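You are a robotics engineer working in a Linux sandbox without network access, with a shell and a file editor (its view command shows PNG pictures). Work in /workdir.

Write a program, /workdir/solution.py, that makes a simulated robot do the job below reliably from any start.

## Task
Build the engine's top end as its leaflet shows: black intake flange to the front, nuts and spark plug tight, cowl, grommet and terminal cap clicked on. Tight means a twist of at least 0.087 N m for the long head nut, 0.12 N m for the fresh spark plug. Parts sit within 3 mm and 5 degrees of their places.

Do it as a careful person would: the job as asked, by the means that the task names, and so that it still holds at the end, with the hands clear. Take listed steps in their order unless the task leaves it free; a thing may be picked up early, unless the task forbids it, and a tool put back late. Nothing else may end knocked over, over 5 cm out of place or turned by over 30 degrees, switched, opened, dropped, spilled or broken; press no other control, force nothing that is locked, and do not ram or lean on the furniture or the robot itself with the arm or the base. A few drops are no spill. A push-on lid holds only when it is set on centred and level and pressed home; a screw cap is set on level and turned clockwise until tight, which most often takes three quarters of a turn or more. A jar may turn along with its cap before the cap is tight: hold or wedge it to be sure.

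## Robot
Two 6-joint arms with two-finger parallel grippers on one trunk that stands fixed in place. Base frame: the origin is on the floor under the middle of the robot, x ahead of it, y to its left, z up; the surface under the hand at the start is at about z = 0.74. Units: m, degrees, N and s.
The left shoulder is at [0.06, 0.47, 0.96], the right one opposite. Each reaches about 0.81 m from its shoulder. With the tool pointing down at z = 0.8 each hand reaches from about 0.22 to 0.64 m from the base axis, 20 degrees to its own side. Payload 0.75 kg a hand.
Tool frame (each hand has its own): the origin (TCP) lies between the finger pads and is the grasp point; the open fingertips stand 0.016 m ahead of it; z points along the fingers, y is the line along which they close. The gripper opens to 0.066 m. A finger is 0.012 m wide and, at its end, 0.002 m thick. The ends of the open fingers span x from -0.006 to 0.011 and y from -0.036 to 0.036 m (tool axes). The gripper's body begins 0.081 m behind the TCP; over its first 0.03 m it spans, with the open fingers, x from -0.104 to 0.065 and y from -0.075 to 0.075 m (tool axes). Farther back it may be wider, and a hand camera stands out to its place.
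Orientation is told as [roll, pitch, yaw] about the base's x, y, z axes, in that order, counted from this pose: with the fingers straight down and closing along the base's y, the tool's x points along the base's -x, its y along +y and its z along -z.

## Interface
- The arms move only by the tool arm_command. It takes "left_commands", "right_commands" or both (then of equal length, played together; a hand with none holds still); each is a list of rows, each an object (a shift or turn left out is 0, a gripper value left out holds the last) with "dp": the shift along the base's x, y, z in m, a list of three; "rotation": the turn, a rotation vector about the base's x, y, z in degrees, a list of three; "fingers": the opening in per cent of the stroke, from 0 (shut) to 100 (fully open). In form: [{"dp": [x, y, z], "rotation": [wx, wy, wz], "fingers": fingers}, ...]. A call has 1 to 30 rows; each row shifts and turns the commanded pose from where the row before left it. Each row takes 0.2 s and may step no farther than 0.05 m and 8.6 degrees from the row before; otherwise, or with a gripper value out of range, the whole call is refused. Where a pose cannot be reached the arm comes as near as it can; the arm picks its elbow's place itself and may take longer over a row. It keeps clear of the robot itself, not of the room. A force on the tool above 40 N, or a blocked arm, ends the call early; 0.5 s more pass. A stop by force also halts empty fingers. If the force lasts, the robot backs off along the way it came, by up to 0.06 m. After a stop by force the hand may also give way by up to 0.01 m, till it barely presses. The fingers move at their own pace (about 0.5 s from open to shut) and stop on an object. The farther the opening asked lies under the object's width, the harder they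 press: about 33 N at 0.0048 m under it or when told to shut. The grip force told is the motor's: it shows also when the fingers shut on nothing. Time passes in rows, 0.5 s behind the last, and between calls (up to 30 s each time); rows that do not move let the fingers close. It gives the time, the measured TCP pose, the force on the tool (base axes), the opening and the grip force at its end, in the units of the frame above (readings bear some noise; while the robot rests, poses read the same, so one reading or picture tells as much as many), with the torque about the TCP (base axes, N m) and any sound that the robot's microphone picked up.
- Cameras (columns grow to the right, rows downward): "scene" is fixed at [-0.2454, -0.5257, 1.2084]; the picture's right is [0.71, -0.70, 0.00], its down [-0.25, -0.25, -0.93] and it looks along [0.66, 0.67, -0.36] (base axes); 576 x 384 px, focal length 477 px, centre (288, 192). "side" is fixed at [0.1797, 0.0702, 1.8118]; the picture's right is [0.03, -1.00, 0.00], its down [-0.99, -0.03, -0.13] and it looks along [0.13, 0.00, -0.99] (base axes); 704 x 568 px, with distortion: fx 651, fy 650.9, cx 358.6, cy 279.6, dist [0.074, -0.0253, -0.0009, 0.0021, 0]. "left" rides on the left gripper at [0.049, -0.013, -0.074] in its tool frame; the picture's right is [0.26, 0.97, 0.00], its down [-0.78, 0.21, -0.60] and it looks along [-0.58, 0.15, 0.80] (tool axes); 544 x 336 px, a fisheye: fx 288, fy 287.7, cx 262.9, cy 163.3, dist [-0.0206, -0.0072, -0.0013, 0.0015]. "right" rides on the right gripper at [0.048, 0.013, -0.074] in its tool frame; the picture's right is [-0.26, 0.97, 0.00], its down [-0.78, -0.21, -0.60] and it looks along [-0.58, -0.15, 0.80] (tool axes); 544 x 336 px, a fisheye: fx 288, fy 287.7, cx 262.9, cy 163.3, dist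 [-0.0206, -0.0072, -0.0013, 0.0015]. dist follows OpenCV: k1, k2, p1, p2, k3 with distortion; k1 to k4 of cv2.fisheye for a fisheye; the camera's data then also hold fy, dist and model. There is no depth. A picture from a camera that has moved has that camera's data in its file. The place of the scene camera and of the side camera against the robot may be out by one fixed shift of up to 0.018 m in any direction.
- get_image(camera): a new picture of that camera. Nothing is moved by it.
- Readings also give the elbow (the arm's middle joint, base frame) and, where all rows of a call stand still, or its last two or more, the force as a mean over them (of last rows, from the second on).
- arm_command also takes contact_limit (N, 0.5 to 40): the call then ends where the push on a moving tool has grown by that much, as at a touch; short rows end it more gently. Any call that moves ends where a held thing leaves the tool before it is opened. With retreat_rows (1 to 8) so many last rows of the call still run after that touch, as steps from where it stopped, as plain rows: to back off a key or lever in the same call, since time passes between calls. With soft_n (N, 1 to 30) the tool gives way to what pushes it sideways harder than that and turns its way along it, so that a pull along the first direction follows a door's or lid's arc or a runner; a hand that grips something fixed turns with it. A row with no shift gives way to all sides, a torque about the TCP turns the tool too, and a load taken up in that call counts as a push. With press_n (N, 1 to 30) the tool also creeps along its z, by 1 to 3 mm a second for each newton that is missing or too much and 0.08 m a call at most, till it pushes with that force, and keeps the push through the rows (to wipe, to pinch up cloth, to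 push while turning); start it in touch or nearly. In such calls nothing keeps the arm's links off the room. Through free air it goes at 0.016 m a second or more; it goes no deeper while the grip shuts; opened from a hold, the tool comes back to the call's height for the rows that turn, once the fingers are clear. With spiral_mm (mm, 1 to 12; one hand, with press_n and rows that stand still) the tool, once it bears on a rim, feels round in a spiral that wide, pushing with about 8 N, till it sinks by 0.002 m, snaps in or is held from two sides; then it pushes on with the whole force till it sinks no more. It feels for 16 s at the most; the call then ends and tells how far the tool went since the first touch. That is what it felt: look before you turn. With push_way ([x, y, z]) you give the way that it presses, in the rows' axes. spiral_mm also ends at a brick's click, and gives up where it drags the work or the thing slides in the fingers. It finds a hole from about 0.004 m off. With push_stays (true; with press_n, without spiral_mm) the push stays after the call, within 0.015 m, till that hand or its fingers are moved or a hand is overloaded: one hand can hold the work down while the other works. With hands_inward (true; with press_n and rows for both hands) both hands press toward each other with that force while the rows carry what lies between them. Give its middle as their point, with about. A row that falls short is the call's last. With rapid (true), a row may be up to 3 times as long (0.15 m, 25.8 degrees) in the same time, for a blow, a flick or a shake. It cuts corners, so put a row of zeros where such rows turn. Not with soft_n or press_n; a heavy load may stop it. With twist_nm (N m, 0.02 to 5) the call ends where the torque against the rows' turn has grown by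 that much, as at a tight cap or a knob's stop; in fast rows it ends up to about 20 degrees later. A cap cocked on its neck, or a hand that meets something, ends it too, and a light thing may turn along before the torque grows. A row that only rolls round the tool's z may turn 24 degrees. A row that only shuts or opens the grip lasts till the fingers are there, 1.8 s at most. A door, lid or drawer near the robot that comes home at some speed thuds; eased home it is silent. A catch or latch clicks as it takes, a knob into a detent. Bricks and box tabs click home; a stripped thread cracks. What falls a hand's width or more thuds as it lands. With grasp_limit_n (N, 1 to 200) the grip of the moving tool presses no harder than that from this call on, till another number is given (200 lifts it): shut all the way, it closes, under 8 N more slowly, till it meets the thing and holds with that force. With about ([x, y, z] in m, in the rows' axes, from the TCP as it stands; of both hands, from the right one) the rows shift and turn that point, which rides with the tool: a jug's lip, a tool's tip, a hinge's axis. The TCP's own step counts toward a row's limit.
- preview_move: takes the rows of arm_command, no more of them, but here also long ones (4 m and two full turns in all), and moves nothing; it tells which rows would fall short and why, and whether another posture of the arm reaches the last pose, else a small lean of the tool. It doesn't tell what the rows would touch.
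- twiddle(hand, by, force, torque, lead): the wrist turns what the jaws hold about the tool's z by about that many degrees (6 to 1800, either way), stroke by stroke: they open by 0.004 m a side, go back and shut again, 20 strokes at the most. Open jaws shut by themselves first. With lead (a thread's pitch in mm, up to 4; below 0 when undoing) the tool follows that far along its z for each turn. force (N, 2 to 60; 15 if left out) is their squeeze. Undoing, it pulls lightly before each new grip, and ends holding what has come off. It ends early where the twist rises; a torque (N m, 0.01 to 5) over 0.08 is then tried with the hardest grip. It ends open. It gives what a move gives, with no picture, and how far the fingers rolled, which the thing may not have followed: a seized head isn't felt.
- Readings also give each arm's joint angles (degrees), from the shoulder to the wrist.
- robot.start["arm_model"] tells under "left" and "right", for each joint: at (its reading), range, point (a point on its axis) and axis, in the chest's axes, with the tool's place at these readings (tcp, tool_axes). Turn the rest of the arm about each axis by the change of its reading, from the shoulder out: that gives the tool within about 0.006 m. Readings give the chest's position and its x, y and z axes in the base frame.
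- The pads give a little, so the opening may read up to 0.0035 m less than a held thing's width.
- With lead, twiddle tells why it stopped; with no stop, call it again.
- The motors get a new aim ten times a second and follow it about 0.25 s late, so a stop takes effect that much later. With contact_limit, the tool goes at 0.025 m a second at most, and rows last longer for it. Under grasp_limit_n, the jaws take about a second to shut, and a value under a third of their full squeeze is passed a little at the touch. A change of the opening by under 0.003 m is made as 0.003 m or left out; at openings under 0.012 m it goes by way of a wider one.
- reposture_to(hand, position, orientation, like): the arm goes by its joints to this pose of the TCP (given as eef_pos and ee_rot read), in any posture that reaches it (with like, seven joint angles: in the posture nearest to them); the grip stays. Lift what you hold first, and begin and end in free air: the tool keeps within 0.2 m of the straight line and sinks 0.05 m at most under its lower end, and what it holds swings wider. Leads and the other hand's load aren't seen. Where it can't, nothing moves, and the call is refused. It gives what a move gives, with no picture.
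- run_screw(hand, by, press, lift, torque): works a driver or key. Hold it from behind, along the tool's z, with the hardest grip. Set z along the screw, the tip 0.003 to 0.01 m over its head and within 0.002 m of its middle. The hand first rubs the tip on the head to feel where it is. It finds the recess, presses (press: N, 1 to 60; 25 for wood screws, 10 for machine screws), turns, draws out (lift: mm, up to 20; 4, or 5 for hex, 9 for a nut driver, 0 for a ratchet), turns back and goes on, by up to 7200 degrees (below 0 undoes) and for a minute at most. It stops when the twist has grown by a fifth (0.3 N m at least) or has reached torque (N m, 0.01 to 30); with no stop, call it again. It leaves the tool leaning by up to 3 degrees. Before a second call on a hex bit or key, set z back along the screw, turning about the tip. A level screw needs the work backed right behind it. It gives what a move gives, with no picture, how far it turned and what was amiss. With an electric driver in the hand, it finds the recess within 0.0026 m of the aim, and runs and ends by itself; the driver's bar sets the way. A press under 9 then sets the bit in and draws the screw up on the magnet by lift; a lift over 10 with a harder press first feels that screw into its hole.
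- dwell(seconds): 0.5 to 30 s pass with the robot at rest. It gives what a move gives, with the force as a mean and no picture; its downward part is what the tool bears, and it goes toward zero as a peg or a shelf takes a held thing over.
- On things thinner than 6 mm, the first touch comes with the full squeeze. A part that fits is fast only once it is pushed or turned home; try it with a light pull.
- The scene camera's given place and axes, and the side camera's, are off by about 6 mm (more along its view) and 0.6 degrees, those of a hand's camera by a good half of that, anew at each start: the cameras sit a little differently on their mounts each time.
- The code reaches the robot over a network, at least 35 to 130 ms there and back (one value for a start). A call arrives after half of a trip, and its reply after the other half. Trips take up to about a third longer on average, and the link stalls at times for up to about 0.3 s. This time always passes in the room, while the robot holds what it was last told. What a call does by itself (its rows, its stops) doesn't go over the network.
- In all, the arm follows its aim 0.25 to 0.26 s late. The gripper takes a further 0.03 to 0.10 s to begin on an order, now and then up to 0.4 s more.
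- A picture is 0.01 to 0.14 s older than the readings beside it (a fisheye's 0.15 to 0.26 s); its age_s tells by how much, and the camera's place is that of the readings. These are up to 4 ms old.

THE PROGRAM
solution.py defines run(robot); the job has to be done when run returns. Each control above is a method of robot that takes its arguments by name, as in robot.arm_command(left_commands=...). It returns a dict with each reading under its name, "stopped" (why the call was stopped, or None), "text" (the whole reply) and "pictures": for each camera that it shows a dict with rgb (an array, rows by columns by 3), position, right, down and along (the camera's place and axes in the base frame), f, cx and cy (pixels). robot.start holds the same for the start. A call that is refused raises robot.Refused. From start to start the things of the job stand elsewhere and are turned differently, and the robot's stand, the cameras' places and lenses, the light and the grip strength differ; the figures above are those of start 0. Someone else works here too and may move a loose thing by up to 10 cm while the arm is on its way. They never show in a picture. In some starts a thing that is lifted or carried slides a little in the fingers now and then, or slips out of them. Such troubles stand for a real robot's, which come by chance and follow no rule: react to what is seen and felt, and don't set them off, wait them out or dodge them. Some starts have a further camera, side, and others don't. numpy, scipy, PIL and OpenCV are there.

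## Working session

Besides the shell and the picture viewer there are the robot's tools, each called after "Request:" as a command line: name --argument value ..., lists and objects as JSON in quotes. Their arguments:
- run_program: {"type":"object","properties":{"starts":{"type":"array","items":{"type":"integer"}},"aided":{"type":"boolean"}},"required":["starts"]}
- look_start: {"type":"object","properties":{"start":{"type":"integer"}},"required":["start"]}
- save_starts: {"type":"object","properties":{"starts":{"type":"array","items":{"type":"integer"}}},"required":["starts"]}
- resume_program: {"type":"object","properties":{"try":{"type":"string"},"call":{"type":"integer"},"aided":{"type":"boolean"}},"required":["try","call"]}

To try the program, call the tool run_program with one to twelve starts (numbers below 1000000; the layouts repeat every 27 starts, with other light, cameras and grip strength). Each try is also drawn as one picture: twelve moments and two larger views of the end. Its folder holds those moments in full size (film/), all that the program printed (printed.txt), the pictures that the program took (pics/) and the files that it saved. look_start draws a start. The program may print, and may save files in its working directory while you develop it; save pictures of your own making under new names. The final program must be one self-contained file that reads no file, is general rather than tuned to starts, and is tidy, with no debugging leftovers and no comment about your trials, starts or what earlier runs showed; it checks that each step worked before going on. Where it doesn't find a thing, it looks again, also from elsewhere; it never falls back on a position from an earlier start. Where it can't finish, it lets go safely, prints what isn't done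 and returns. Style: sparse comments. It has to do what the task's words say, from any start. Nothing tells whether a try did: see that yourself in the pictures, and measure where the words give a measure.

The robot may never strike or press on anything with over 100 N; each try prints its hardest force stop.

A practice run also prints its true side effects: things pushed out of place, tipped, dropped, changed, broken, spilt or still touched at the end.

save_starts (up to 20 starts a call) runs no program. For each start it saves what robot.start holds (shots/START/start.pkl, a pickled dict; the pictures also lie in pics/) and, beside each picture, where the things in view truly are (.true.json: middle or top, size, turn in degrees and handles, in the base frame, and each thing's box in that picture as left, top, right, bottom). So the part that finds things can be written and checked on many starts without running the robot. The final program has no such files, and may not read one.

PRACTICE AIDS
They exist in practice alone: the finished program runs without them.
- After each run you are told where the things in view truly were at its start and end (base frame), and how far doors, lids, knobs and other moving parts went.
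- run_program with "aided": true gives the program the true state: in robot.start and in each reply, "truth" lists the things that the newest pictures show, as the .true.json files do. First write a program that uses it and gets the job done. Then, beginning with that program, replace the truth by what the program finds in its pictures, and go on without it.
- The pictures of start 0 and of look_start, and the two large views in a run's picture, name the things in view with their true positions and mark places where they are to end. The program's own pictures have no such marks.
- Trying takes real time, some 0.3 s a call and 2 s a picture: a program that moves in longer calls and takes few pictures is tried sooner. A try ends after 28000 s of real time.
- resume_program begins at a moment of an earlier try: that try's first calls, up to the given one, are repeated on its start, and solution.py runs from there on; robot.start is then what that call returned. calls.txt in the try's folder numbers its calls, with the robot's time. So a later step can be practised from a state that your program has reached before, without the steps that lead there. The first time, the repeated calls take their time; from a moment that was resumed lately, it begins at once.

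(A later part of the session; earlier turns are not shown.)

Request:
run_program --starts '[217,238,216,222,223,240,233,219,227,224,231,225]' --aided true

```text
start 217: the program ran to its end; ended at 2204 s after 1819 calls; force stops 16, the hardest at 52 N; side effects: none; picture: runs/050_start217/film.png
truly, at the start (base frame, m): base gasket middle [0.305, 0.3, 0.756], turned -90.0 degrees; cylinder barrel middle [0.407, 0.168, 0.764], turned 163.0 degrees; copper head gasket middle [0.305, 0.21, 0.756], turned -90.0 degrees; cylinder head middle [0.418, 0.285, 0.754], turned -75.0 degrees; head washer middle [0.285, -0.129, 0.756], turned -90.0 degrees; head washer middle [0.282, -0.188, 0.747], turned -92.0 degrees; head washer middle [0.285, -0.217, 0.756], turned -90.0 degrees; head washer middle [0.285, -0.261, 0.756], turned -90.0 degrees; long head nut middle [0.366, -0.06, 0.745], turned -141.0 degrees; long head nut middle [0.341, -0.101, 0.748], turned -62.0 degrees; long head nut middle [0.349, -0.183, 0.748], turned -114.0 degrees; long head nut middle [0.354, -0.273, 0.745], turned 169.0 degrees; fresh spark plug middle [0.415, -0.12, 0.767], turned -90.0 degrees; red cowl middle [0.433, -0.194, 0.761], turned -93.0 degrees; cowl grommet middle [0.5, -0.08, 0.747], turned -88.0 degrees; terminal cap middle [0.463, -0.262, 0.756], turned -69.0 degrees
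truly, at the end (base frame, m): base gasket middle [0.305, 0.3, 0.756], turned -90.0 degrees; cylinder barrel middle [0.407, 0.168, 0.764], turned 163.0 degrees; copper head gasket middle [0.305, 0.21, 0.756], turned -90.0 degrees; cylinder head middle [0.418, 0.285, 0.754], turned -75.0 degrees; head washer middle [0.285, -0.129, 0.756], turned -90.0 degrees; head washer middle [0.28, -0.185, 0.747], turned -113.0 degrees; head washer middle [0.285, -0.217, 0.756], turned -90.0 degrees; head washer middle [0.285, -0.261, 0.756], turned -90.0 degrees; long head nut middle [0.366, -0.06, 0.745], turned -141.0 degrees; long head nut middle [0.341, -0.101, 0.748], turned -62.0 degrees; long head nut middle [0.349, -0.183, 0.748], turned -114.0 degrees; long head nut middle [0.354, -0.273, 0.745], turned 169.0 degrees; fresh spark plug middle [0.415, -0.12, 0.767], turned -90.0 degrees; red cowl middle [0.433, -0.194, 0.761], turned -93.0 degrees; cowl grommet middle [0.5, -0.08, 0.747], turned -88.0 degrees; terminal cap middle [0.463, -0.262, 0.756], turned -69.0 degrees
done 0 t=2204 real 1762 cpu 94

start 238: the program ran to its end; ended at 1987 s after 1633 calls; force stops 0; side effects: none; picture: runs/050_start238/film.png
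truly, at the start (base frame, m): base gasket middle [0.354, 0.252, 0.756], turned -90.0 degrees; cylinder barrel middle [0.404, -0.078, 0.764], turned 86.0 degrees; copper head gasket middle [0.355, 0.16, 0.756], turned -90.0 degrees; cylinder head middle [0.533, 0.304, 0.754], turned 23.0 degrees; head washer middle [0.335, -0.179, 0.756], turned -90.0 degrees; head washer middle [0.339, -0.237, 0.747], turned -88.0 degrees; head washer middle [0.335, -0.267, 0.756], turned -90.0 degrees; head washer middle [0.335, -0.311, 0.756], turned -90.0 degrees; long head nut middle [0.464, -0.115, 0.748], turned -68.0 degrees; long head nut middle [0.377, -0.208, 0.745], turned -97.0 degrees; long head nut middle [0.278, -0.184, 0.748], turned -83.0 degrees; long head nut middle [0.378, -0.288, 0.748], turned -62.0 degrees; fresh spark plug middle [0.465, -0.17, 0.767], turned -90.0 degrees; red cowl middle [0.461, -0.268, 0.761], turned -100.0 degrees; cowl grommet middle [0.566, -0.197, 0.747], turned -118.0 degrees; terminal cap middle [0.695, -0.232, 0.756], turned -57.0 degrees
truly, at the end (base frame, m): 
done 0 t=1987 real 1756 cpu 96

start 216: the program ran to its end; ended at 1465 s after 1081 calls; force stops 0; side effects: none; picture: runs/050_start216/film.png
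truly, at the start (base frame, m): base gasket middle [0.305, 0.3, 0.756], turned -90.0 degrees; cylinder barrel middle [0.309, 0.404, 0.764], turned -166.0 degrees; copper head gasket middle [0.304, 0.21, 0.756], turned -88.0 degrees; cylinder head middle [0.531, 0.213, 0.754], turned 114.0 degrees; head washer middle [0.281, -0.141, 0.747], turned -85.0 degrees; head washer middle [0.285, -0.173, 0.756], turned -90.0 degrees; head washer middle [0.284, -0.205, 0.747], turned -88.0 degrees; head washer middle [0.285, -0.251, 0.751], turned -88.0 degrees; long head nut middle [0.427, -0.07, 0.748], turned -81.0 degrees; long head nut middle [0.264, -0.065, 0.748], turned -127.0 degrees; long head nut middle [0.351, -0.142, 0.748], turned -102.0 degrees; long head nut middle [0.319, -0.155, 0.748], turned -92.0 degrees; fresh spark plug middle [0.415, -0.12, 0.767], turned -90.0 degrees; red cowl middle [0.45, -0.223, 0.761], turned 48.0 degrees; cowl grommet middle [0.507, -0.106, 0.747], turned -97.0 degrees; terminal cap middle [0.56, -0.138, 0.756], turned -68.0 degrees
truly, at the end (base frame, m): base gasket middle [0.44, 0.03, 0.823], turned 90.0 degrees; cylinder barrel middle [0.437, 0.03, 0.848], turned -90.0 degrees; copper head gasket middle [0.44, 0.031, 0.872], turned -90.0 degrees; cylinder head middle [0.44, 0.03, 0.887], turned 90.0 degrees; head washer middle [0.281, -0.141, 0.747], turned -85.0 degrees; head washer middle [0.46, 0.05, 0.888], turned 125.0 degrees; head washer middle [0.42, 0.01, 0.888], turned 127.0 degrees; head washer middle [0.285, -0.251, 0.751], turned -88.0 degrees; long head nut middle [0.427, -0.07, 0.748], turned -81.0 degrees; long head nut middle [0.264, -0.065, 0.748], turned -127.0 degrees; long head nut middle [0.351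, -0.142, 0.748], turned -102.0 degrees; long head nut middle [0.319, -0.155, 0.748], turned -92.0 degrees; fresh spark plug middle [0.415, -0.12, 0.767], turned -90.0 degrees; red cowl middle [0.45, -0.223, 0.761], turned 48.0 degrees; cowl grommet middle [0.507, -0.106, 0.747], turned -97.0 degrees; terminal cap middle [0.56, -0.138, 0.756], turned -68.0 degrees
done 6 t=1465 real 1790 cpu 236

start 222: the program ran to its end; ended at 1449 s after 1047 calls; force stops 0; side effects: none; picture: runs/050_start222/film.png
truly, at the start (base frame, m): base gasket middle [0.306, 0.257, 0.756], turned -88.0 degrees; cylinder barrel middle [0.534, 0.265, 0.764], turned -66.0 degrees; copper head gasket middle [0.305, 0.16, 0.756], turned -90.0 degrees; cylinder head middle [0.424, 0.289, 0.754], turned 166.0 degrees; head washer middle [0.285, -0.179, 0.756], turned -90.0 degrees; head washer middle [0.288, -0.21, 0.747], turned -88.0 degrees; head washer middle [0.286, -0.252, 0.747], turned -89.0 degrees; head washer middle [0.285, -0.296, 0.747], turned -77.0 degrees; long head nut middle [0.233, -0.061, 0.748], turned -127.0 degrees; long head nut middle [0.33, -0.17, 0.748], turned -79.0 degrees; long head nut middle [0.365, -0.179, 0.748], turned -85.0 degrees; long head nut middle [0.335, -0.29, 0.745], turned -144.0 degrees; fresh spark plug middle [0.415, -0.17, 0.767], turned -90.0 degrees; red cowl middle [0.416, -0.27, 0.761], turned -142.0 degrees; cowl grommet middle [0.527, -0.171, 0.747], turned -83.0 degrees; terminal cap middle [0.553, -0.264, 0.756], turned -97.0 degrees
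truly, at the end (base frame, m): base gasket middle [0.439, -0.02, 0.823], turned -90.0 degrees; cylinder barrel middle [0.437, -0.021, 0.848], turned -90.0 degrees; copper head gasket middle [0.439, -0.02, 0.872], turned 180.0 degrees; cylinder head middle [0.44, -0.021, 0.887], turned 90.0 degrees; head washer middle [0.46, 0.0, 0.888], turned 172.0 degrees; head washer middle [0.42, -0.04, 0.888], turned 137.0 degrees; head washer middle [0.291, -0.249, 0.747], turned -68.0 degrees; head washer middle [0.282, -0.296, 0.747], turned -72.0 degrees; long head nut middle [0.233, -0.061, 0.748], turned -127.0 degrees; long head nut middle [0.33, -0.17, 0.748], turned -79.0 degrees; long head nut middle [0.365, -0.179, 0.748], turned -85.0 degrees; long head nut middle [0.335, -0.29, 0.745], turned -144.0 degrees; fresh spark plug middle [0.415, -0.17, 0.767], turned -90.0 degrees; red cowl middle [0.416, -0.27, 0.761], turned -142.0 degrees; cowl grommet middle [0.527, -0.171, 0.747], turned -83.0 degrees; terminal cap middle [0.553, -0.264, 0.756], turned -97.0 degrees
done 6 t=1449 real 1787 cpu 284

start 223: the program ran to its end; ended at 1518 s after 1237 calls; force stops 0; side effects: none; picture: runs/050_start223/film.png
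truly, at the start (base frame, m): base gasket middle [0.403, 0.196, 0.756], turned -94.0 degrees; cylinder barrel middle [0.596, 0.061, 0.764], turned -140.0 degrees; copper head gasket middle [0.405, 0.11, 0.756], turned -90.0 degrees; cylinder head middle [0.55, 0.219, 0.754], turned 139.0 degrees; head washer middle [0.385, -0.229, 0.756], turned -90.0 degrees; head washer middle [0.382, -0.287, 0.747], turned -90.0 degrees; head washer middle [0.383, -0.326, 0.752], turned -89.0 degrees; head washer middle [0.385, -0.361, 0.756], turned -90.0 degrees; long head nut middle [0.449, -0.215, 0.745], turned -132.0 degrees; long head nut middle [0.344, -0.21, 0.748], turned -87.0 degrees; long head nut middle [0.439, -0.288, 0.748], turned -110.0 degrees; long head nut middle [0.476, -0.258, 0.748], turned -95.0 degrees; fresh spark plug middle [0.515, -0.22, 0.767], turned -90.0 degrees; red cowl middle [0.544, -0.314, 0.761], turned 2.0 degrees; cowl grommet middle [0.631, -0.183, 0.747], turned -55.0 degrees; terminal cap middle [0.672, -0.286, 0.756], turned -55.0 degrees
truly, at the end (base frame, m): base gasket middle [0.54, -0.07, 0.823], turned -90.0 degrees; cylinder barrel middle [0.538, -0.07, 0.848], turned -90.0 degrees; copper head gasket middle [0.54, -0.07, 0.872], turned -91.0 degrees; cylinder head middle [0.54, -0.071, 0.887], turned 90.0 degrees; head washer middle [0.56, -0.05, 0.888], turned 159.0 degrees; head washer middle [0.52, -0.05, 0.888], turned 9.0 degrees; head washer middle [0.383, -0.326, 0.752], turned -89.0 degrees; head washer middle [0.52, -0.09, 0.888], turned -22.0 degrees; long head nut middle [0.449, -0.215, 0.745], turned -132.0 degrees; long head nut middle [0.344, -0.21, 0.748], turned -87.0 degrees; long head nut middle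 [0.439, -0.288, 0.748], turned -110.0 degrees; long head nut middle [0.476, -0.258, 0.748], turned -95.0 degrees; fresh spark plug middle [0.515, -0.22, 0.767], turned -90.0 degrees; red cowl middle [0.544, -0.314, 0.761], turned 2.0 degrees; cowl grommet middle [0.631, -0.183, 0.747], turned -55.0 degrees; terminal cap middle [0.672, -0.286, 0.756], turned -55.0 degrees
done 7 t=1518 real 1790 cpu 167

start 240: the program ran to its end; ended at 1072 s after 845 calls; force stops 0; side effects: none; picture: runs/050_start240/film.png
truly, at the start (base frame, m): base gasket middle [0.357, 0.403, 0.756], turned -87.0 degrees; cylinder barrel middle [0.549, 0.266, 0.764], turned 98.0 degrees; copper head gasket middle [0.355, 0.31, 0.756], turned -90.0 degrees; cylinder head middle [0.515, 0.39, 0.754], turned 28.0 degrees; head washer middle [0.329, -0.029, 0.756], turned -88.0 degrees; head washer middle [0.34, -0.082, 0.751], turned -93.0 degrees; head washer middle [0.338, -0.13, 0.747], turned -91.0 degrees; head washer middle [0.335, -0.161, 0.756], turned -90.0 degrees; long head nut middle [0.409, -0.008, 0.745], turned -77.0 degrees; long head nut middle [0.506, 0.022, 0.748], turned -103.0 degrees; long head nut middle [0.291, -0.101, 0.748], turned -124.0 degrees; long head nut middle [0.379, -0.153, 0.748], turned -120.0 degrees; fresh spark plug middle [0.465, -0.02, 0.767], turned -90.0 degrees; red cowl middle [0.456, -0.148, 0.761], turned -84.0 degrees; cowl grommet middle [0.604, -0.006, 0.747], turned -92.0 degrees; terminal cap middle [0.533, -0.021, 0.749], turned 173.0 degrees
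truly, at the end (base frame, m): base gasket middle [0.49, 0.13, 0.823], turned -90.0 degrees; cylinder barrel middle [0.487, 0.129, 0.848], turned -90.0 degrees; copper head gasket middle [0.489, 0.13, 0.872], turned -89.0 degrees; cylinder head middle [0.49, 0.131, 0.887], turned -90.0 degrees; head washer middle [0.47, 0.15, 0.888], turned -114.0 degrees; head washer middle [0.34, -0.082, 0.751], turned -93.0 degrees; head washer middle [0.51, 0.11, 0.888], turned 7.0 degrees; head washer middle [0.47, 0.111, 0.888], turned -8.0 degrees; long head nut middle [0.409, -0.008, 0.745], turned -77.0 degrees; long head nut middle [0.506, 0.022, 0.748], turned -103.0 degrees; long head nut middle [0.291, -0.101, 0.748], turned -124.0 degrees; long head nut middle [0.379, -0.153, 0.748], turned -120.0 degrees; fresh spark plug middle [0.465, -0.02, 0.767], turned -90.0 degrees; red cowl middle [0.456, -0.148, 0.761], turned -84.0 degrees; cowl grommet middle [0.604, -0.006, 0.747], turned -92.0 degrees; terminal cap middle [0.533, -0.021, 0.749], turned 173.0 degrees
done 7 t=1072 real 1325 cpu 115

start 233: the program ran to its end; ended at 1238 s after 1059 calls; force stops 0; side effects: none; picture: runs/050_start233/film.png
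truly, at the start (base frame, m): base gasket middle [0.455, 0.3, 0.756], turned -90.0 degrees; cylinder barrel middle [0.676, 0.21, 0.764], turned 133.0 degrees; copper head gasket middle [0.455, 0.21, 0.756], turned -90.0 degrees; cylinder head middle [0.563, 0.303, 0.754], turned -26.0 degrees; head washer middle [0.435, -0.129, 0.756], turned -90.0 degrees; head washer middle [0.434, -0.161, 0.747], turned -101.0 degrees; head washer middle [0.435, -0.217, 0.756], turned -90.0 degrees; head washer middle [0.435, -0.261, 0.756], turned -90.0 degrees; long head nut middle [0.585, -0.073, 0.745], turned 118.0 degrees; long head nut middle [0.397, -0.123, 0.748], turned -95.0 degrees; long head nut middle [0.476, -0.128, 0.748], turned -77.0 degrees; long head nut middle [0.514, -0.207, 0.748], turned -115.0 degrees; fresh spark plug middle [0.555, -0.149, 0.749], turned 162.0 degrees; red cowl middle [0.608, -0.246, 0.761], turned -75.0 degrees; cowl grommet middle [0.641, -0.148, 0.747], turned -88.0 degrees; terminal cap middle [0.681, -0.199, 0.749], turned 169.0 degrees
truly, at the end (base frame, m): base gasket middle [0.59, 0.029, 0.823], turned -90.0 degrees; cylinder barrel middle [0.587, 0.03, 0.848], turned -90.0 degrees; copper head gasket middle [0.59, 0.031, 0.872], turned 1.0 degrees; cylinder head middle [0.59, 0.029, 0.887], turned -90.0 degrees; head washer middle [0.57, 0.05, 0.888], turned -37.0 degrees; head washer middle [0.434, -0.161, 0.747], turned -101.0 degrees; head washer middle [0.61, 0.01, 0.888], turned -7.0 degrees; head washer middle [0.61, 0.05, 0.888], turned -24.0 degrees; long head nut middle [0.585, -0.073, 0.745], turned 118.0 degrees; long head nut middle [0.397, -0.123, 0.748], turned -95.0 degrees; long head nut middle [0.476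, -0.128, 0.748], turned -77.0 degrees; long head nut middle [0.514, -0.207, 0.748], turned -115.0 degrees; fresh spark plug middle [0.555, -0.149, 0.749], turned 162.0 degrees; red cowl middle [0.608, -0.246, 0.761], turned -75.0 degrees; cowl grommet middle [0.641, -0.148, 0.747], turned -88.0 degrees; terminal cap middle [0.681, -0.199, 0.749], turned 169.0 degrees
done 7 t=1238 real 1816 cpu 115

start 219: the program ran to its end; ended at 1139 s after 941 calls; force stops 0; side effects: none; picture: runs/050_start219/film.png
truly, at the start (base frame, m): base gasket middle [0.305, 0.3, 0.756], turned -90.0 degrees; cylinder barrel middle [0.408, 0.139, 0.764], turned -94.0 degrees; copper head gasket middle [0.305, 0.21, 0.756], turned -90.0 degrees; cylinder head middle [0.504, 0.331, 0.754], turned -72.0 degrees; head washer middle [0.285, -0.129, 0.756], turned -90.0 degrees; head washer middle [0.285, -0.173, 0.756], turned -90.0 degrees; head washer middle [0.284, -0.23, 0.747], turned -76.0 degrees; head washer middle [0.285, -0.261, 0.756], turned -90.0 degrees; long head nut middle [0.369, -0.14, 0.748], turned -85.0 degrees; long head nut middle [0.349, -0.182, 0.745], turned 177.0 degrees; long head nut middle [0.424, -0.178, 0.748], turned -92.0 degrees; long head nut middle [0.225, -0.141, 0.748], turned -91.0 degrees; fresh spark plug middle [0.415, -0.12, 0.767], turned -90.0 degrees; red cowl middle [0.445, -0.248, 0.761], turned -81.0 degrees; cowl grommet middle [0.537, -0.063, 0.747], turned -108.0 degrees; terminal cap middle [0.63, -0.148, 0.749], turned 27.0 degrees
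truly, at the end (base frame, m): base gasket middle [0.439, 0.03, 0.823], turned -90.0 degrees; cylinder barrel middle [0.436, 0.03, 0.848], turned -90.0 degrees; copper head gasket middle [0.441, 0.031, 0.872], turned -90.0 degrees; cylinder head middle [0.441, 0.03, 0.887], turned -90.0 degrees; head washer middle [0.285, -0.129, 0.756], turned -90.0 degrees; head washer middle [0.285, -0.173, 0.756], turned -90.0 degrees; head washer middle [0.284, -0.23, 0.747], turned -76.0 degrees; head washer middle [0.285, -0.261, 0.756], turned -90.0 degrees; long head nut middle [0.369, -0.14, 0.748], turned -85.0 degrees; long head nut middle [0.349, -0.182, 0.745], turned 177.0 degrees; long head nut middle [0.424, -0.178, 0.748], turned -92.0 degrees; long head nut middle [0.225, -0.141, 0.748], turned -91.0 degrees; fresh spark plug middle [0.377, -0.114, 0.752], turned -108.0 degrees; red cowl middle [0.445, -0.248, 0.761], turned -81.0 degrees; cowl grommet middle [0.537, -0.063, 0.747], turned -108.0 degrees; terminal cap middle [0.63, -0.148, 0.749], turned 27.0 degrees
done 4 t=1139 real 1273 cpu 125

start 227: the program ran to its end; ended at 1043 s after 851 calls; force stops 0; side effects: none; picture: runs/050_start227/film.png
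truly, at the start (base frame, m): base gasket middle [0.303, 0.402, 0.756], turned -89.0 degrees; cylinder barrel middle [0.447, 0.316, 0.764], turned -131.0 degrees; copper head gasket middle [0.305, 0.31, 0.756], turned -90.0 degrees; cylinder head middle [0.487, 0.421, 0.754], turned 111.0 degrees; head washer middle [0.285, -0.029, 0.756], turned -90.0 degrees; head washer middle [0.286, -0.06, 0.747], turned -92.0 degrees; head washer middle [0.285, -0.117, 0.756], turned -90.0 degrees; head washer middle [0.285, -0.161, 0.756], turned -90.0 degrees; long head nut middle [0.369, 0.051, 0.745], turned -179.0 degrees; long head nut middle [0.352, -0.09, 0.748], turned -120.0 degrees; long head nut middle [0.334, -0.033, 0.745], turned -161.0 degrees; long head nut middle [0.463, -0.033, 0.748], turned -105.0 degrees; fresh spark plug middle [0.415, -0.02, 0.767], turned -90.0 degrees; red cowl middle [0.444, -0.127, 0.761], turned -105.0 degrees; cowl grommet middle [0.542, 0.073, 0.747], turned -98.0 degrees; terminal cap middle [0.521, -0.039, 0.756], turned -60.0 degrees
truly, at the end (base frame, m): base gasket middle [0.44, 0.13, 0.823], turned -90.0 degrees; cylinder barrel middle [0.436, 0.13, 0.848], turned -90.0 degrees; copper head gasket middle [0.44, 0.13, 0.872], turned -180.0 degrees; cylinder head middle [0.44, 0.129, 0.887], turned 90.0 degrees; head washer middle [0.285, -0.029, 0.756], turned -90.0 degrees; head washer middle [0.286, -0.06, 0.747], turned -92.0 degrees; head washer middle [0.285, -0.117, 0.756], turned -90.0 degrees; head washer middle [0.285, -0.161, 0.756], turned -90.0 degrees; long head nut middle [0.369, 0.051, 0.745], turned -179.0 degrees; long head nut middle [0.352, -0.09, 0.748], turned -120.0 degrees; long head nut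 middle [0.334, -0.033, 0.745], turned -161.0 degrees; long head nut middle [0.463, -0.033, 0.748], turned -105.0 degrees; fresh spark plug middle [0.44, 0.129, 0.915], turned -45.0 degrees; red cowl middle [0.44, 0.129, 0.898], turned -90.0 degrees; cowl grommet middle [0.542, 0.073, 0.747], turned -98.0 degrees; terminal cap middle [0.521, -0.039, 0.756], turned -60.0 degrees
done 6 t=1043 real 2181 cpu 91

start 224: the program ran to its end; ended at 940 s after 684 calls; force stops 0; side effects: none; picture: runs/050_start224/film.png
truly, at the start (base frame, m): base gasket middle [0.355, 0.3, 0.756], turned -90.0 degrees; cylinder barrel middle [0.47, 0.189, 0.764], turned -116.0 degrees; copper head gasket middle [0.355, 0.21, 0.756], turned -90.0 degrees; cylinder head middle [0.665, 0.211, 0.754], turned 5.0 degrees; head washer middle [0.329, -0.142, 0.747], turned -87.0 degrees; head washer middle [0.335, -0.173, 0.756], turned -90.0 degrees; head washer middle [0.335, -0.217, 0.756], turned -90.0 degrees; head washer middle [0.339, -0.248, 0.747], turned -95.0 degrees; long head nut middle [0.416, -0.012, 0.748], turned -93.0 degrees; long head nut middle [0.385, -0.205, 0.748], turned -104.0 degrees; long head nut middle [0.371, -0.252, 0.745], turned -28.0 degrees; long head nut middle [0.379, -0.13, 0.748], turned -115.0 degrees; fresh spark plug middle [0.44, -0.102, 0.749], turned -111.0 degrees; red cowl middle [0.467, -0.232, 0.761], turned -143.0 degrees; cowl grommet middle [0.527, -0.125, 0.747], turned -109.0 degrees; terminal cap middle [0.58, -0.117, 0.756], turned -88.0 degrees
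truly, at the end (base frame, m): base gasket middle [0.489, 0.03, 0.823], turned -90.0 degrees; cylinder barrel middle [0.487, 0.029, 0.848], turned -90.0 degrees; copper head gasket middle [0.49, 0.029, 0.872], turned -90.0 degrees; cylinder head middle [0.49, 0.03, 0.887], turned -92.0 degrees; head washer middle [0.329, -0.142, 0.747], turned -87.0 degrees; head washer middle [0.335, -0.173, 0.756], turned -90.0 degrees; head washer middle [0.335, -0.217, 0.756], turned -90.0 degrees; head washer middle [0.339, -0.248, 0.747], turned -95.0 degrees; long head nut middle [0.416, -0.012, 0.748], turned -93.0 degrees; long head nut middle [0.385, -0.205, 0.748], turned -104.0 degrees; long head nut middle [0.371, -0.252, 0.745], turned -28.0 degrees; long head nut middle [0.379, -0.13, 0.748], turned -115.0 degrees; fresh spark plug middle [0.49, 0.03, 0.915], turned 149.0 degrees; red cowl middle [0.467, -0.232, 0.761], turned -143.0 degrees; cowl grommet middle [0.527, -0.125, 0.747], turned -109.0 degrees; terminal cap middle [0.58, -0.117, 0.756], turned -88.0 degrees
done 5 t=940 real 2210 cpu 89

start 231: the program ran to its end; ended at 959 s after 729 calls; force stops 0; side effects: none; picture: runs/050_start231/film.png
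truly, at the start (base frame, m): base gasket middle [0.305, 0.35, 0.756], turned -90.0 degrees; cylinder barrel middle [0.477, 0.217, 0.764], turned 108.0 degrees; copper head gasket middle [0.305, 0.26, 0.756], turned -90.0 degrees; cylinder head middle [0.425, 0.343, 0.754], turned 69.0 degrees; head washer middle [0.285, -0.079, 0.756], turned -90.0 degrees; head washer middle [0.282, -0.135, 0.747], turned -80.0 degrees; head washer middle [0.285, -0.167, 0.756], turned -90.0 degrees; head washer middle [0.285, -0.211, 0.756], turned -90.0 degrees; long head nut middle [0.406, -0.017, 0.745], turned 157.0 degrees; long head nut middle [0.358, -0.116, 0.748], turned -101.0 degrees; long head nut middle [0.247, -0.087, 0.745], turned 7.0 degrees; long head nut middle [0.447, -0.107, 0.748], turned -77.0 degrees; fresh spark plug middle [0.415, -0.07, 0.767], turned -90.0 degrees; red cowl middle [0.45, -0.173, 0.761], turned -96.0 degrees; cowl grommet middle [0.558, 0.037, 0.747], turned -127.0 degrees; terminal cap middle [0.505, -0.085, 0.756], turned -92.0 degrees
truly, at the end (base frame, m): base gasket middle [0.44, 0.08, 0.823], turned -90.0 degrees; cylinder barrel middle [0.437, 0.08, 0.848], turned -89.0 degrees; copper head gasket middle [0.44, 0.08, 0.872], turned -179.0 degrees; cylinder head middle [0.44, 0.08, 0.887], turned 89.0 degrees; head washer middle [0.285, -0.079, 0.756], turned -90.0 degrees; head washer middle [0.282, -0.135, 0.747], turned -80.0 degrees; head washer middle [0.285, -0.167, 0.756], turned -90.0 degrees; head washer middle [0.285, -0.211, 0.756], turned -90.0 degrees; long head nut middle [0.406, -0.017, 0.745], turned 157.0 degrees; long head nut middle [0.358, -0.116, 0.748], turned -101.0 degrees; long head nut middle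 [0.247, -0.087, 0.745], turned 7.0 degrees; long head nut middle [0.447, -0.107, 0.748], turned -77.0 degrees; fresh spark plug middle [0.44, 0.08, 0.915], turned -45.0 degrees; red cowl middle [0.44, 0.08, 0.898], turned -91.0 degrees; cowl grommet middle [0.558, 0.037, 0.747], turned -127.0 degrees; terminal cap middle [0.505, -0.085, 0.756], turned -92.0 degrees
done 6 t=959 real 1891 cpu 82

start 225: the program ran to its end; ended at 835 s after 624 calls; force stops 0; side effects: none; picture: runs/050_start225/film.png
truly, at the start (base frame, m): base gasket middle [0.355, 0.2, 0.756], turned -90.0 degrees; cylinder barrel middle [0.446, 0.143, 0.764], turned -70.0 degrees; copper head gasket middle [0.356, 0.113, 0.756], turned -86.0 degrees; cylinder head middle [0.331, 0.292, 0.754], turned 174.0 degrees; head washer middle [0.335, -0.229, 0.756], turned -90.0 degrees; head washer middle [0.335, -0.273, 0.756], turned -90.0 degrees; head washer middle [0.332, -0.328, 0.75], turned -95.0 degrees; head washer middle [0.335, -0.361, 0.756], turned -90.0 degrees; long head nut middle [0.476, -0.169, 0.748], turned -101.0 degrees; long head nut middle [0.28, -0.235, 0.748], turned -67.0 degrees; long head nut middle [0.286, -0.276, 0.745], turned -169.0 degrees; long head nut middle [0.446, -0.276, 0.745], turned -167.0 degrees; fresh spark plug middle [0.465, -0.22, 0.767], turned -90.0 degrees; red cowl middle [0.485, -0.354, 0.761], turned -86.0 degrees; cowl grommet middle [0.579, -0.167, 0.747], turned -58.0 degrees; terminal cap middle [0.704, -0.268, 0.749], turned 40.0 degrees
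truly, at the end (base frame, m): base gasket middle [0.49, -0.071, 0.823], turned -91.0 degrees; cylinder barrel middle [0.487, -0.07, 0.848], turned -90.0 degrees; copper head gasket middle [0.49, -0.07, 0.872], turned 179.0 degrees; cylinder head middle [0.49, -0.07, 0.887], turned 91.0 degrees; head washer middle [0.335, -0.229, 0.756], turned -90.0 degrees; head washer middle [0.335, -0.273, 0.756], turned -90.0 degrees; head washer middle [0.332, -0.328, 0.75], turned -95.0 degrees; head washer middle [0.335, -0.361, 0.756], turned -90.0 degrees; long head nut middle [0.476, -0.169, 0.748], turned -101.0 degrees; long head nut middle [0.28, -0.235, 0.748], turned -67.0 degrees; long head nut middle [0.286, -0.276, 0.745], turned -169.0 degrees; long head nut middle [0.446, -0.276, 0.745], turned -167.0 degrees; fresh spark plug middle [0.49, -0.07, 0.915], turned -74.0 degrees; red cowl middle [0.485, -0.354, 0.761], turned -86.0 degrees; cowl grommet middle [0.579, -0.167, 0.747], turned -58.0 degrees; terminal cap middle [0.704, -0.268, 0.749], turned 40.0 degrees
done 5 t=835 real 1897 cpu 71
```

```bash
cd /workdir; ls; wc -l w/src/*.py; cat w/src/m_hands.py
```

```text
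pics
runs
shots
solution.py
start0
w
   136 w/src/a_geom.py
   134 w/src/b_solid.py
   224 w/src/c_parts.py
   200 w/src/d_vision.py
   237 w/src/e_arm.py
   145 w/src/f_room.py
   202 w/src/g_find.py
   123 w/src/h_start.py
   158 w/src/j_bench.py
    94 w/src/k_plan.py
   323 w/src/m_hands.py
   163 w/src/n_run.py
  2139 total


# ---------------------------------------------------------------- handling

def between_pads(shape, grip, gap):
    """Whether a shape that sat like this in the hand would touch the pads."""
    x, y, z = (carry(grip, shape.edges[:, :3]) - TIP).T
    return ((np.abs(y) > gap / 2 - 1.5) & (z < 0.5) & (x > 0.36 * z - 5.5) & (x < 5.5 - 0.2 * z)).any()


def swivels(part):
    """A held part's pose in the hand, and the poses that it may have turned to."""
    pivot = shift(*TIP - [0, 0, 3])
    tilts = pivot @ turn('y', sorted(range(-48, 49, 6), key=abs)) @ inverse(pivot)
    return np.concatenate([tilts @ part.local @ turn('z', yaw) for yaw in ((0, 30) if part.kind.period == 60 else (0,))])


def register(views, anchors, blockers, fingers=None):
    """Finds the hands of these views against the anchors. Barrel and head have some play on the studs while these show."""
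    free = {view.hand: (view.hand.local, spread(0.25, 0.8)) for view in views}
    kinds = [getattr(body, 'kind', None) for body in anchors]
    if NUT not in kinds and len(views) > 1:
        free.update({body: (body.local, spread([0.01, 0.01, 0.3], [0.3, 0.3, 0.01])) for body, kind in zip(anchors, kinds) if kind in (BARREL, HEAD)})
    pairs = [(view, body) for view in views for body in anchors] + [(view, fingers) for view in views[1:] if fingers]
    refine(pairs, free, blockers, (7, 5, 4, 3, 2, 1.5))
    return pairs, free


def measure(arm, watcher, anchors):
    """Finds the hand against the anchors, and the held part in the hand."""
    part, before, own = arm.held, arm.held.local, arm.look()
    views = [own] + ([watcher.look()] if watcher else [])
    part.parent, fingers = own.hand, Frame(np.eye(4), hand_shape(own.gap), own.hand)
    known, free = register(views, anchors, [fingers, part], fingers)
    pairs, loose, reach = [(view, part) for view in views], spread([2, 5, 2], [1.5, 0.7, 1.5]), 3 + part.kind.radius / 3
    search(part, views, anchors + [fingers], swivels(part), box_grid(reach / 14, reach, 0.8, reach), loose)
    free[part] = part.local, loose
    support = refine(known + pairs, free, [fingers], (2, 1.5, 1.5))[0]
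    shot(views, [part, fingers] + anchors, part)
    log('measure', ' '.join('%.2f/%d' % support[k] for k in pairs), 'anchors', ' '.join('%.2f' % share({k: v for k, v in support.items() if k[0] is w and k[1] is not part} or {0: (0, 0)}) for w in views), 'hand', offset(own.hand.local, free[own.hand][0]).round(1), 'grip', offset(part.local, before).round(1), 'at', part.pose[:3, 3].round(1), 'lean %.1f gap %.1f' % (lean(part.pose), own.gap), 'F', arm.reading('force').round(), error_of(part))
    part.parent = arm
    for view in views:
        view.arm.trust(view)
    if share({pair: support[pair] for pair in pairs}) < 0.7 * part.kind.sure:
        part.local = before
        raise Trouble(f'the {part.kind.name} does not show in the fingers')


def lift(arm, height):
    arm.steer(shift(z=height) @ arm.hand)


def release(arm):
    part = arm.held
    arm.relax()
    part.local, part.parent, arm.held = part.pose, None, None
    arm.fingers(arm.gap + 9)
    lift(arm, max(carry(part.pose, part.shape.corners)[:, 2].max() - carry(arm.hand, TIP)[2], 0) + 16)


def come_down(arm, T):
    for _ in range(4):
        arm.hover(shift(z=5) @ T, 0.8, tries=4)
        arm.step(T)
        miss = arm.miss(T)
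        log('at grasp', miss.round(1), 'F', arm.reading('force').round())
        if norm(miss[:2]) < 1.3 and -2 < miss[2] < 1.2:
            break


def touch_down(arm, T):
    """Rests the fingertips lightly on the surface at T, after a firmer touch that tells its true height."""
    felt = False
    for _ in range(7):
        arm.hover(shift(z=4) @ T, 0.7, tries=3)
        arm.step(shift(z=-0.7 if felt else -2.4) @ T)
        miss = arm.miss(T)
        log('touch', miss.round(2), 'F', arm.reading('force').round())
        if felt and norm(miss[:2]) < 1.2 and abs(miss[2]) < 0.25:
            break
        if miss[2] < (0 if felt else 2.5):
            T, felt = shift(z=miss[2]) @ T, True


def pick(bench, arm, part, way, views):
    kind, relief = part.kind, bench.relief()
    grasp, width, pinch = kind.tools[way], kind.widths[way], kind.pinched[way]
    T = part.pose @ grasp
    rise = max(relief.reach_depth(arm, arm.calibration.joints(T), 6), carry(part.pose, part.shape.corners)[:, 2].max() - carry(T, TIP)[2]) + 12
    travel(arm, arm.reach(shift(z=rise) @ T), relief)
    view, around = arm.look(), neighbours(bench.bodies(), part.middle)
    fit(part, views + [view], around, spread(2, 1.5))
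    support, count = refine([(view, part)], {}, around, (1.5,))[0][view, part]
    log('last look %.2f/%d' % (support, count), offset(view.hand.local, arm.hand).round(1), error_of(part))
    if support < 0.6 * kind.sure and count > 15 and not part.doubted:
        shot([view], [part], part)
        part.doubted = True
        raise Trouble(f'the {kind.name} seems to have moved')
    arm.trust(view)
    T = part.pose @ grasp
    arm.fingers(width + (5.5 if pinch else 8))
    arm.steer(shift(z=11) @ T)
    (touch_down if pinch else come_down)(arm, T)
    arm.fingers(width - 4 if kind is GROMMET else 0, PINCH if pinch else kind.squeeze)
    log('gap %.1f for' % arm.gap, width, 'force', arm.reading('grip_force'), 'miss', arm.miss(T).round(1))
    if not width - 5 < arm.gap < width + 2 + 0.1 * width * (kind.period == 60):
        arm.fingers(width + 8)
        lift(arm, rise)
        raise Trouble(f'the fingers missed the {kind.name}')
    on_engine = part.foot > DECK - 10
    part.local = inverse(arm.hand) @ part.pose
    part.local[1, 3] = inverse(grasp)[1, 3]
    part.parent, part.doubted, arm.held, arm.held_gap = arm, False, part, arm.gap
    lift(arm, bench.relief().depth(part.pose[None, :3, 3], 30) + 12 if on_engine else rise + 8)


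def set_down(bench, arm, goal, look=True):
    part, relief = arm.held, bench.relief()

    def lowest():
        T = goal @ inverse(part.local)
        fingers = carry(T, finger_skin(round(arm.gap) + 3, 4))
        return shift(z=max(relief.depth(fingers, 0), relief.arm_depth(arm, arm.joints(T)) - 2)) @ T
    travel(arm, arm.reach(shift(z=22) @ lowest()), relief)
    if look:
        measure(arm, None, neighbours(bench.bodies(), goal[:3, 3], 110))
    T = lowest()
    arm.hover(shift(z=5) @ T, 0.8, tries=4)
    arm.step(shift(z=-1) @ T)
    log('set down', offset(part.pose, goal).round(1), 'F', arm.reading('force').round())
    release(arm)
    part.local = shift(*(part.middle - carry(goal, [0, 0, part.kind.height / 2]))[:2]) @ goal


def watch(bench, arm, poses):
    """Puts the other arm where its camera has a good view of the held part as this arm brings it to these poses."""
    part, watcher, relief = arm.held, bench.rig.other(arm), bench.relief()
    target = carry(poses[0], [0, 0, min(part.kind.height / 2, 8)])
    views, grid = camera_poses(watcher, target, [170, 200, 240], np.arange(10, 61, 10),
                               heading(target - watcher.base[:3, 3]) + np.arange(-60, 61, 15), [-40, 0, 40])
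    Q, hand = watcher.calibration.joints(views), poses[0] @ inverse(part.local)
    ok = np.flatnonzero(joint_margin(Q) > 4)
    for pose in poses:
        ok = ok[apart(watcher, Q[ok], arm, arm.calibration.joints(pose @ inverse(part.local))) > 15] if len(ok) else ok
    ok = ok[relief.reach_depth(watcher, Q[ok], 10) == 0] if len(ok) else ok
    if not len(ok):
        return None
    own = unit(target - carry(hand, arm.mount[:3, 3]))
    blockers = [Frame(hand, hand_shape(arm.gap))] + bench.stack()
    points = carry(poses[0], part.shape.edges[::len(part.shape.edges) // 60 + 1, :3])
    cost = {}
    for i in ok:
        if tuple(grid[i, :3]) not in cost:
            eye = carry(views[i], watcher.mount[:3, 3])
            cost[tuple(grid[i, :3])] = (100 * np.any([hidden(body, points, eye) for body in blockers], 0).mean()
                                        + 40 * (unit(target - eye) @ own) ** 2 + 0.15 * grid[i, 0] + 0.4 * abs(grid[i, 1] - 28))
    for i in sorted(ok, key=lambda i: cost[tuple(grid[i, :3])] + 0.1 * abs(grid[i, 3]))[:12:2]:
        if route(watcher, Q[i], relief)[1] < 3:
            log('watch', grid[i].round(), round(cost[tuple(grid[i, :3])]))
            travel(watcher, Q[i], relief)
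            return watcher
    return None


def swing(arm, pose, tool, start, end):
    """Joint readings that carry the tool clockwise round a part's axis, from one angle to another."""
    angles = np.linspace(start, end, int(abs(end - start) / 7.6) + 2)[1:]
    path = arm.joints(pose @ turn('z', -angles) @ tool)
    if joint_margin(path).min() < -4:
        raise Trouble(f'the {arm.side} arm cannot turn that far')
    return list(path)


def has_entered(part, seat, top):
    depth, aside, slant = top - part.foot, norm((part.pose - seat.pose)[:2, 3]), lean(part.pose)
    room = top - seat.z - seat.drop
    if part.kind is WASHER:
        return depth > 1.6 + 0.08 * slant and aside < 2 and slant < 20
    if room < 4:
        return depth > room - 2.3 and aside < 1.8 and slant < 7
    return depth > 2 and aside < 2.5 and slant < 7


def lower(bench, arm, seat, goal):
    """Brings the held part over its seat and threads it down to where it can be let go. Gives the arm that watched."""
    part, stack, end = arm.held, bench.stack(), seat.z + seat.drop

    def at(z, aside=(0, 0)):
        return shift(*aside, z - goal[2, 3]) @ goal

    def descend(z):
        for stop in np.linspace(part.foot, z, max(int((part.foot - z + 28) / 30), 0) + 1)[1:]:
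            arm.steer(at(stop) @ inverse(part.local))
            measure(arm, watcher, stack)
            if part.foot > stop + 5:
                raise Trouble(f'the {part.kind.name} sticks on its way down')

    grip = part.local
    travel(arm, arm.reach(at(seat.clear + 16) @ inverse(grip)), bench.relief())
    watcher = watch(bench, arm, [at(seat.gates[0][0] + 8), at(seat.clear + 16), goal] + [goal @ turn('z', -60)] * bool(seat.lead))
    measure(arm, watcher, stack)
    for top, bottom in seat.gates:
        descend(top + 9)
        for k in range(8):
            if lean(inverse(grip) @ part.local) > 22:
                raise Trouble(f'the {part.kind.name} has turned in the fingers')
            aside = 0.35 * np.sqrt(k) * np.array([np.cos(2.4 * k), np.sin(2.4 * k)])
            (arm.hover if top == seat.gates[0][0] else arm.step)(at(top + 3.5, aside) @ inverse(part.local))
            log('hover', offset(part.pose, at(top)).round(1))
            arm.step(at(bottom, aside) @ inverse(part.local))
            if seat.lead:
                arm.follow(swing(arm, at(bottom + 1), inverse(part.local), 0, 60))
            measure(arm, watcher, stack)
            if has_entered(part, seat, top):
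                break
            lift(arm, top + 6 - part.foot)
        else:
            raise Trouble(f'the {part.kind.name} does not go on')
    if not seat.lead:
        descend(end)
    return watcher


def find_on_seat(seat, views, stack):
    """Finds the seat's part on or just over its seat. Gives the share of its edges that show."""
    part = seat.part
    register(views, [body for body in stack if body is not part], [part])
    level = seat.pose @ turn('z', heading(part.pose[:, 0]))
    guesses = [level, part.pose]
    if seat.lead:
        guesses += list(level @ turn('z', np.array([15, 30, 45])))
    if part.kind is WASHER:
        guesses += [level @ turn('z', way) @ turn('y', angle) @ turn('z', -way) for angle in (18, 33) for way in range(0, 360, 45)]
        stack = stack + [Frame(seat.pose, Shape(rod(4.4, -0.5, 2.1)))]
    grid = box_grid(0.4, 1.2, 1.2, seat.drop / 2 + 1.5) + [0, 0, seat.drop / 2 + 1]
    return search(part, views, stack, guesses, grid, spread([4, 4, 5] if part.kind is WASHER else [1.5, 1.5, 5], 1))


def best_tool(bench, part, place, tools, widths, costs, stroke=False):
    """The arm, the turn about a place and the tool that suit best for working on a mounted part."""
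    relief, options = bench.relief([part]), []
    for arm in bench.rig.arms:
        cost = effort(arm, place @ EVERY_15[:, None] @ tools, widths, 30, relief, relief) + costs
        cost = over_a_stroke(cost) if stroke else cost
        options.append((cost.min(), arm, *np.unravel_index(cost.argmin(), cost.shape)))
    cost, arm, i, way = min(options, key=lambda option: option[0])
    log('best tool', arm.side, round(cost), 'yaw', 15 * i, 'tilt %.0f' % lean(tools[way] @ DOWN))
    if np.isinf(cost):
        raise Trouble(f'no arm can work on the {part.kind.name}')
    return arm, EVERY_15[i], way


def approach(bench, arm, T):
    """Brings the empty hand over T and finds it there against the engine."""
    bench.park(bench.rig.other(arm))
    arm.fingers(WIDE)
    relief = bench.relief()
    travel(arm, arm.reach(shift(z=relief.reach_depth(arm, arm.calibration.joints(T), 6) + 14) @ T), relief)
    view = arm.look()
    before = view.hand.local
    bench.learn(view)
    log('approach', offset(view.hand.local, before).round(1))


def tighten(bench, seat):
    """Runs a nut or plug down in strokes of a sixth of a turn. Once it is tight, the fingers ride up on its corners."""
    part, kind = seat.part, seat.kind
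    flats = kind.widths[0]
    ways = kind.widths == flats
    z, tools = min(part.foot, seat.z + seat.drop), kind.tools[ways]
    arm, yaw, way = best_tool(bench, part, seat.pose, tools, kind.widths[ways] + 2, kind.costs[ways], stroke=True)
    tool, opening = tools[way], flats + 9.5

    def place():
        return shift(z=z - seat.z) @ seat.pose @ yaw
    begin = (heading(yaw[:, 0]) - heading(part.pose[:, 0])) % 60
    approach(bench, arm, place() @ turn('z', -begin) @ tool)
    arm.fingers(opening)
    arm.steer(place() @ turn('z', -begin) @ tool)
    arm.follow([0] + swing(arm, place(), tool, begin, 60) + [opening] + swing(arm, place(), tool, 60, 0), grasp_limit_n=12)
    narrowest, stalls, gaps = flats - 0.3, 0, [0]
    for stroke in range(int(6 * seat.drop / seat.lead) + 30):
        if norm(arm.miss(place() @ tool)) > 1.2:
            arm.step(place() @ tool)
        pause = 53 if stroke % 2 else 23
        arm.follow([0] + swing(arm, place(), tool, 0, pause), grasp_limit_n=FIRM[kind] if stalls else 12)
        gaps.append(arm.gap)
        arm.follow(swing(arm, place(), tool, pause, 60) + [opening] + swing(arm, place(), tool, 60, 0))
        stalls = stalls + 1 if max(gaps[-2:]) > narrowest + 0.055 * flats else 0
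        narrowest, z = min(narrowest, gaps[-1]), max(z - seat.lead / 6, seat.z)
        if stalls == 5 or gaps[-1] < flats - 3:
            break
    log('strokes', len(gaps), ' '.join('%.1f' % g for g in gaps))
    lift(arm, kind.height + 10)
    part.local = place()
    return stalls == 5


def press_home(bench, seat, limit):
    """Presses on the top of a part with both fingertips."""
    part, gap = seat.part, PRESS_GAP[seat.kind]
    corner, tilts = TIP + [4.7, 0, 0], np.arange(12, 61, 6)
    tools = tool_pose((0, 0, part.kind.height), 0, tilts) @ shift(*-corner)
    place = shift(*part.pose[:3, 3])
    arm, yaw, way = best_tool(bench, part, place, tools, np.full(len(tools), gap - 7), 0.5 * tilts)
    T = place @ yaw @ tools[way]
    approach(bench, arm, T)
    arm.fingers(gap)
    arm.steer(shift(z=11) @ T)
    arm.hover(shift(z=5) @ T)
    arm.step(shift(z=-1) @ T)
    for _ in range(16):
        force, miss = arm.reading('force'), carry(arm.hand, corner) - carry(T, corner)
        log('press', miss.round(1), force.round(), bench.rig.clicks)
        if force[2] > limit or miss[2] < -9 or not arm.shove(corner, np.r_[0.4 * force[:2], -3.5]):
            break
    arm.relax()
    lift(arm, 30)


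PINCH = 5
FIRM = {NUT: 26, PLUG: 20}
PRESS_GAP = {COWL: 30.7, GROMMET: 27.5, CAP: 3.0}
```

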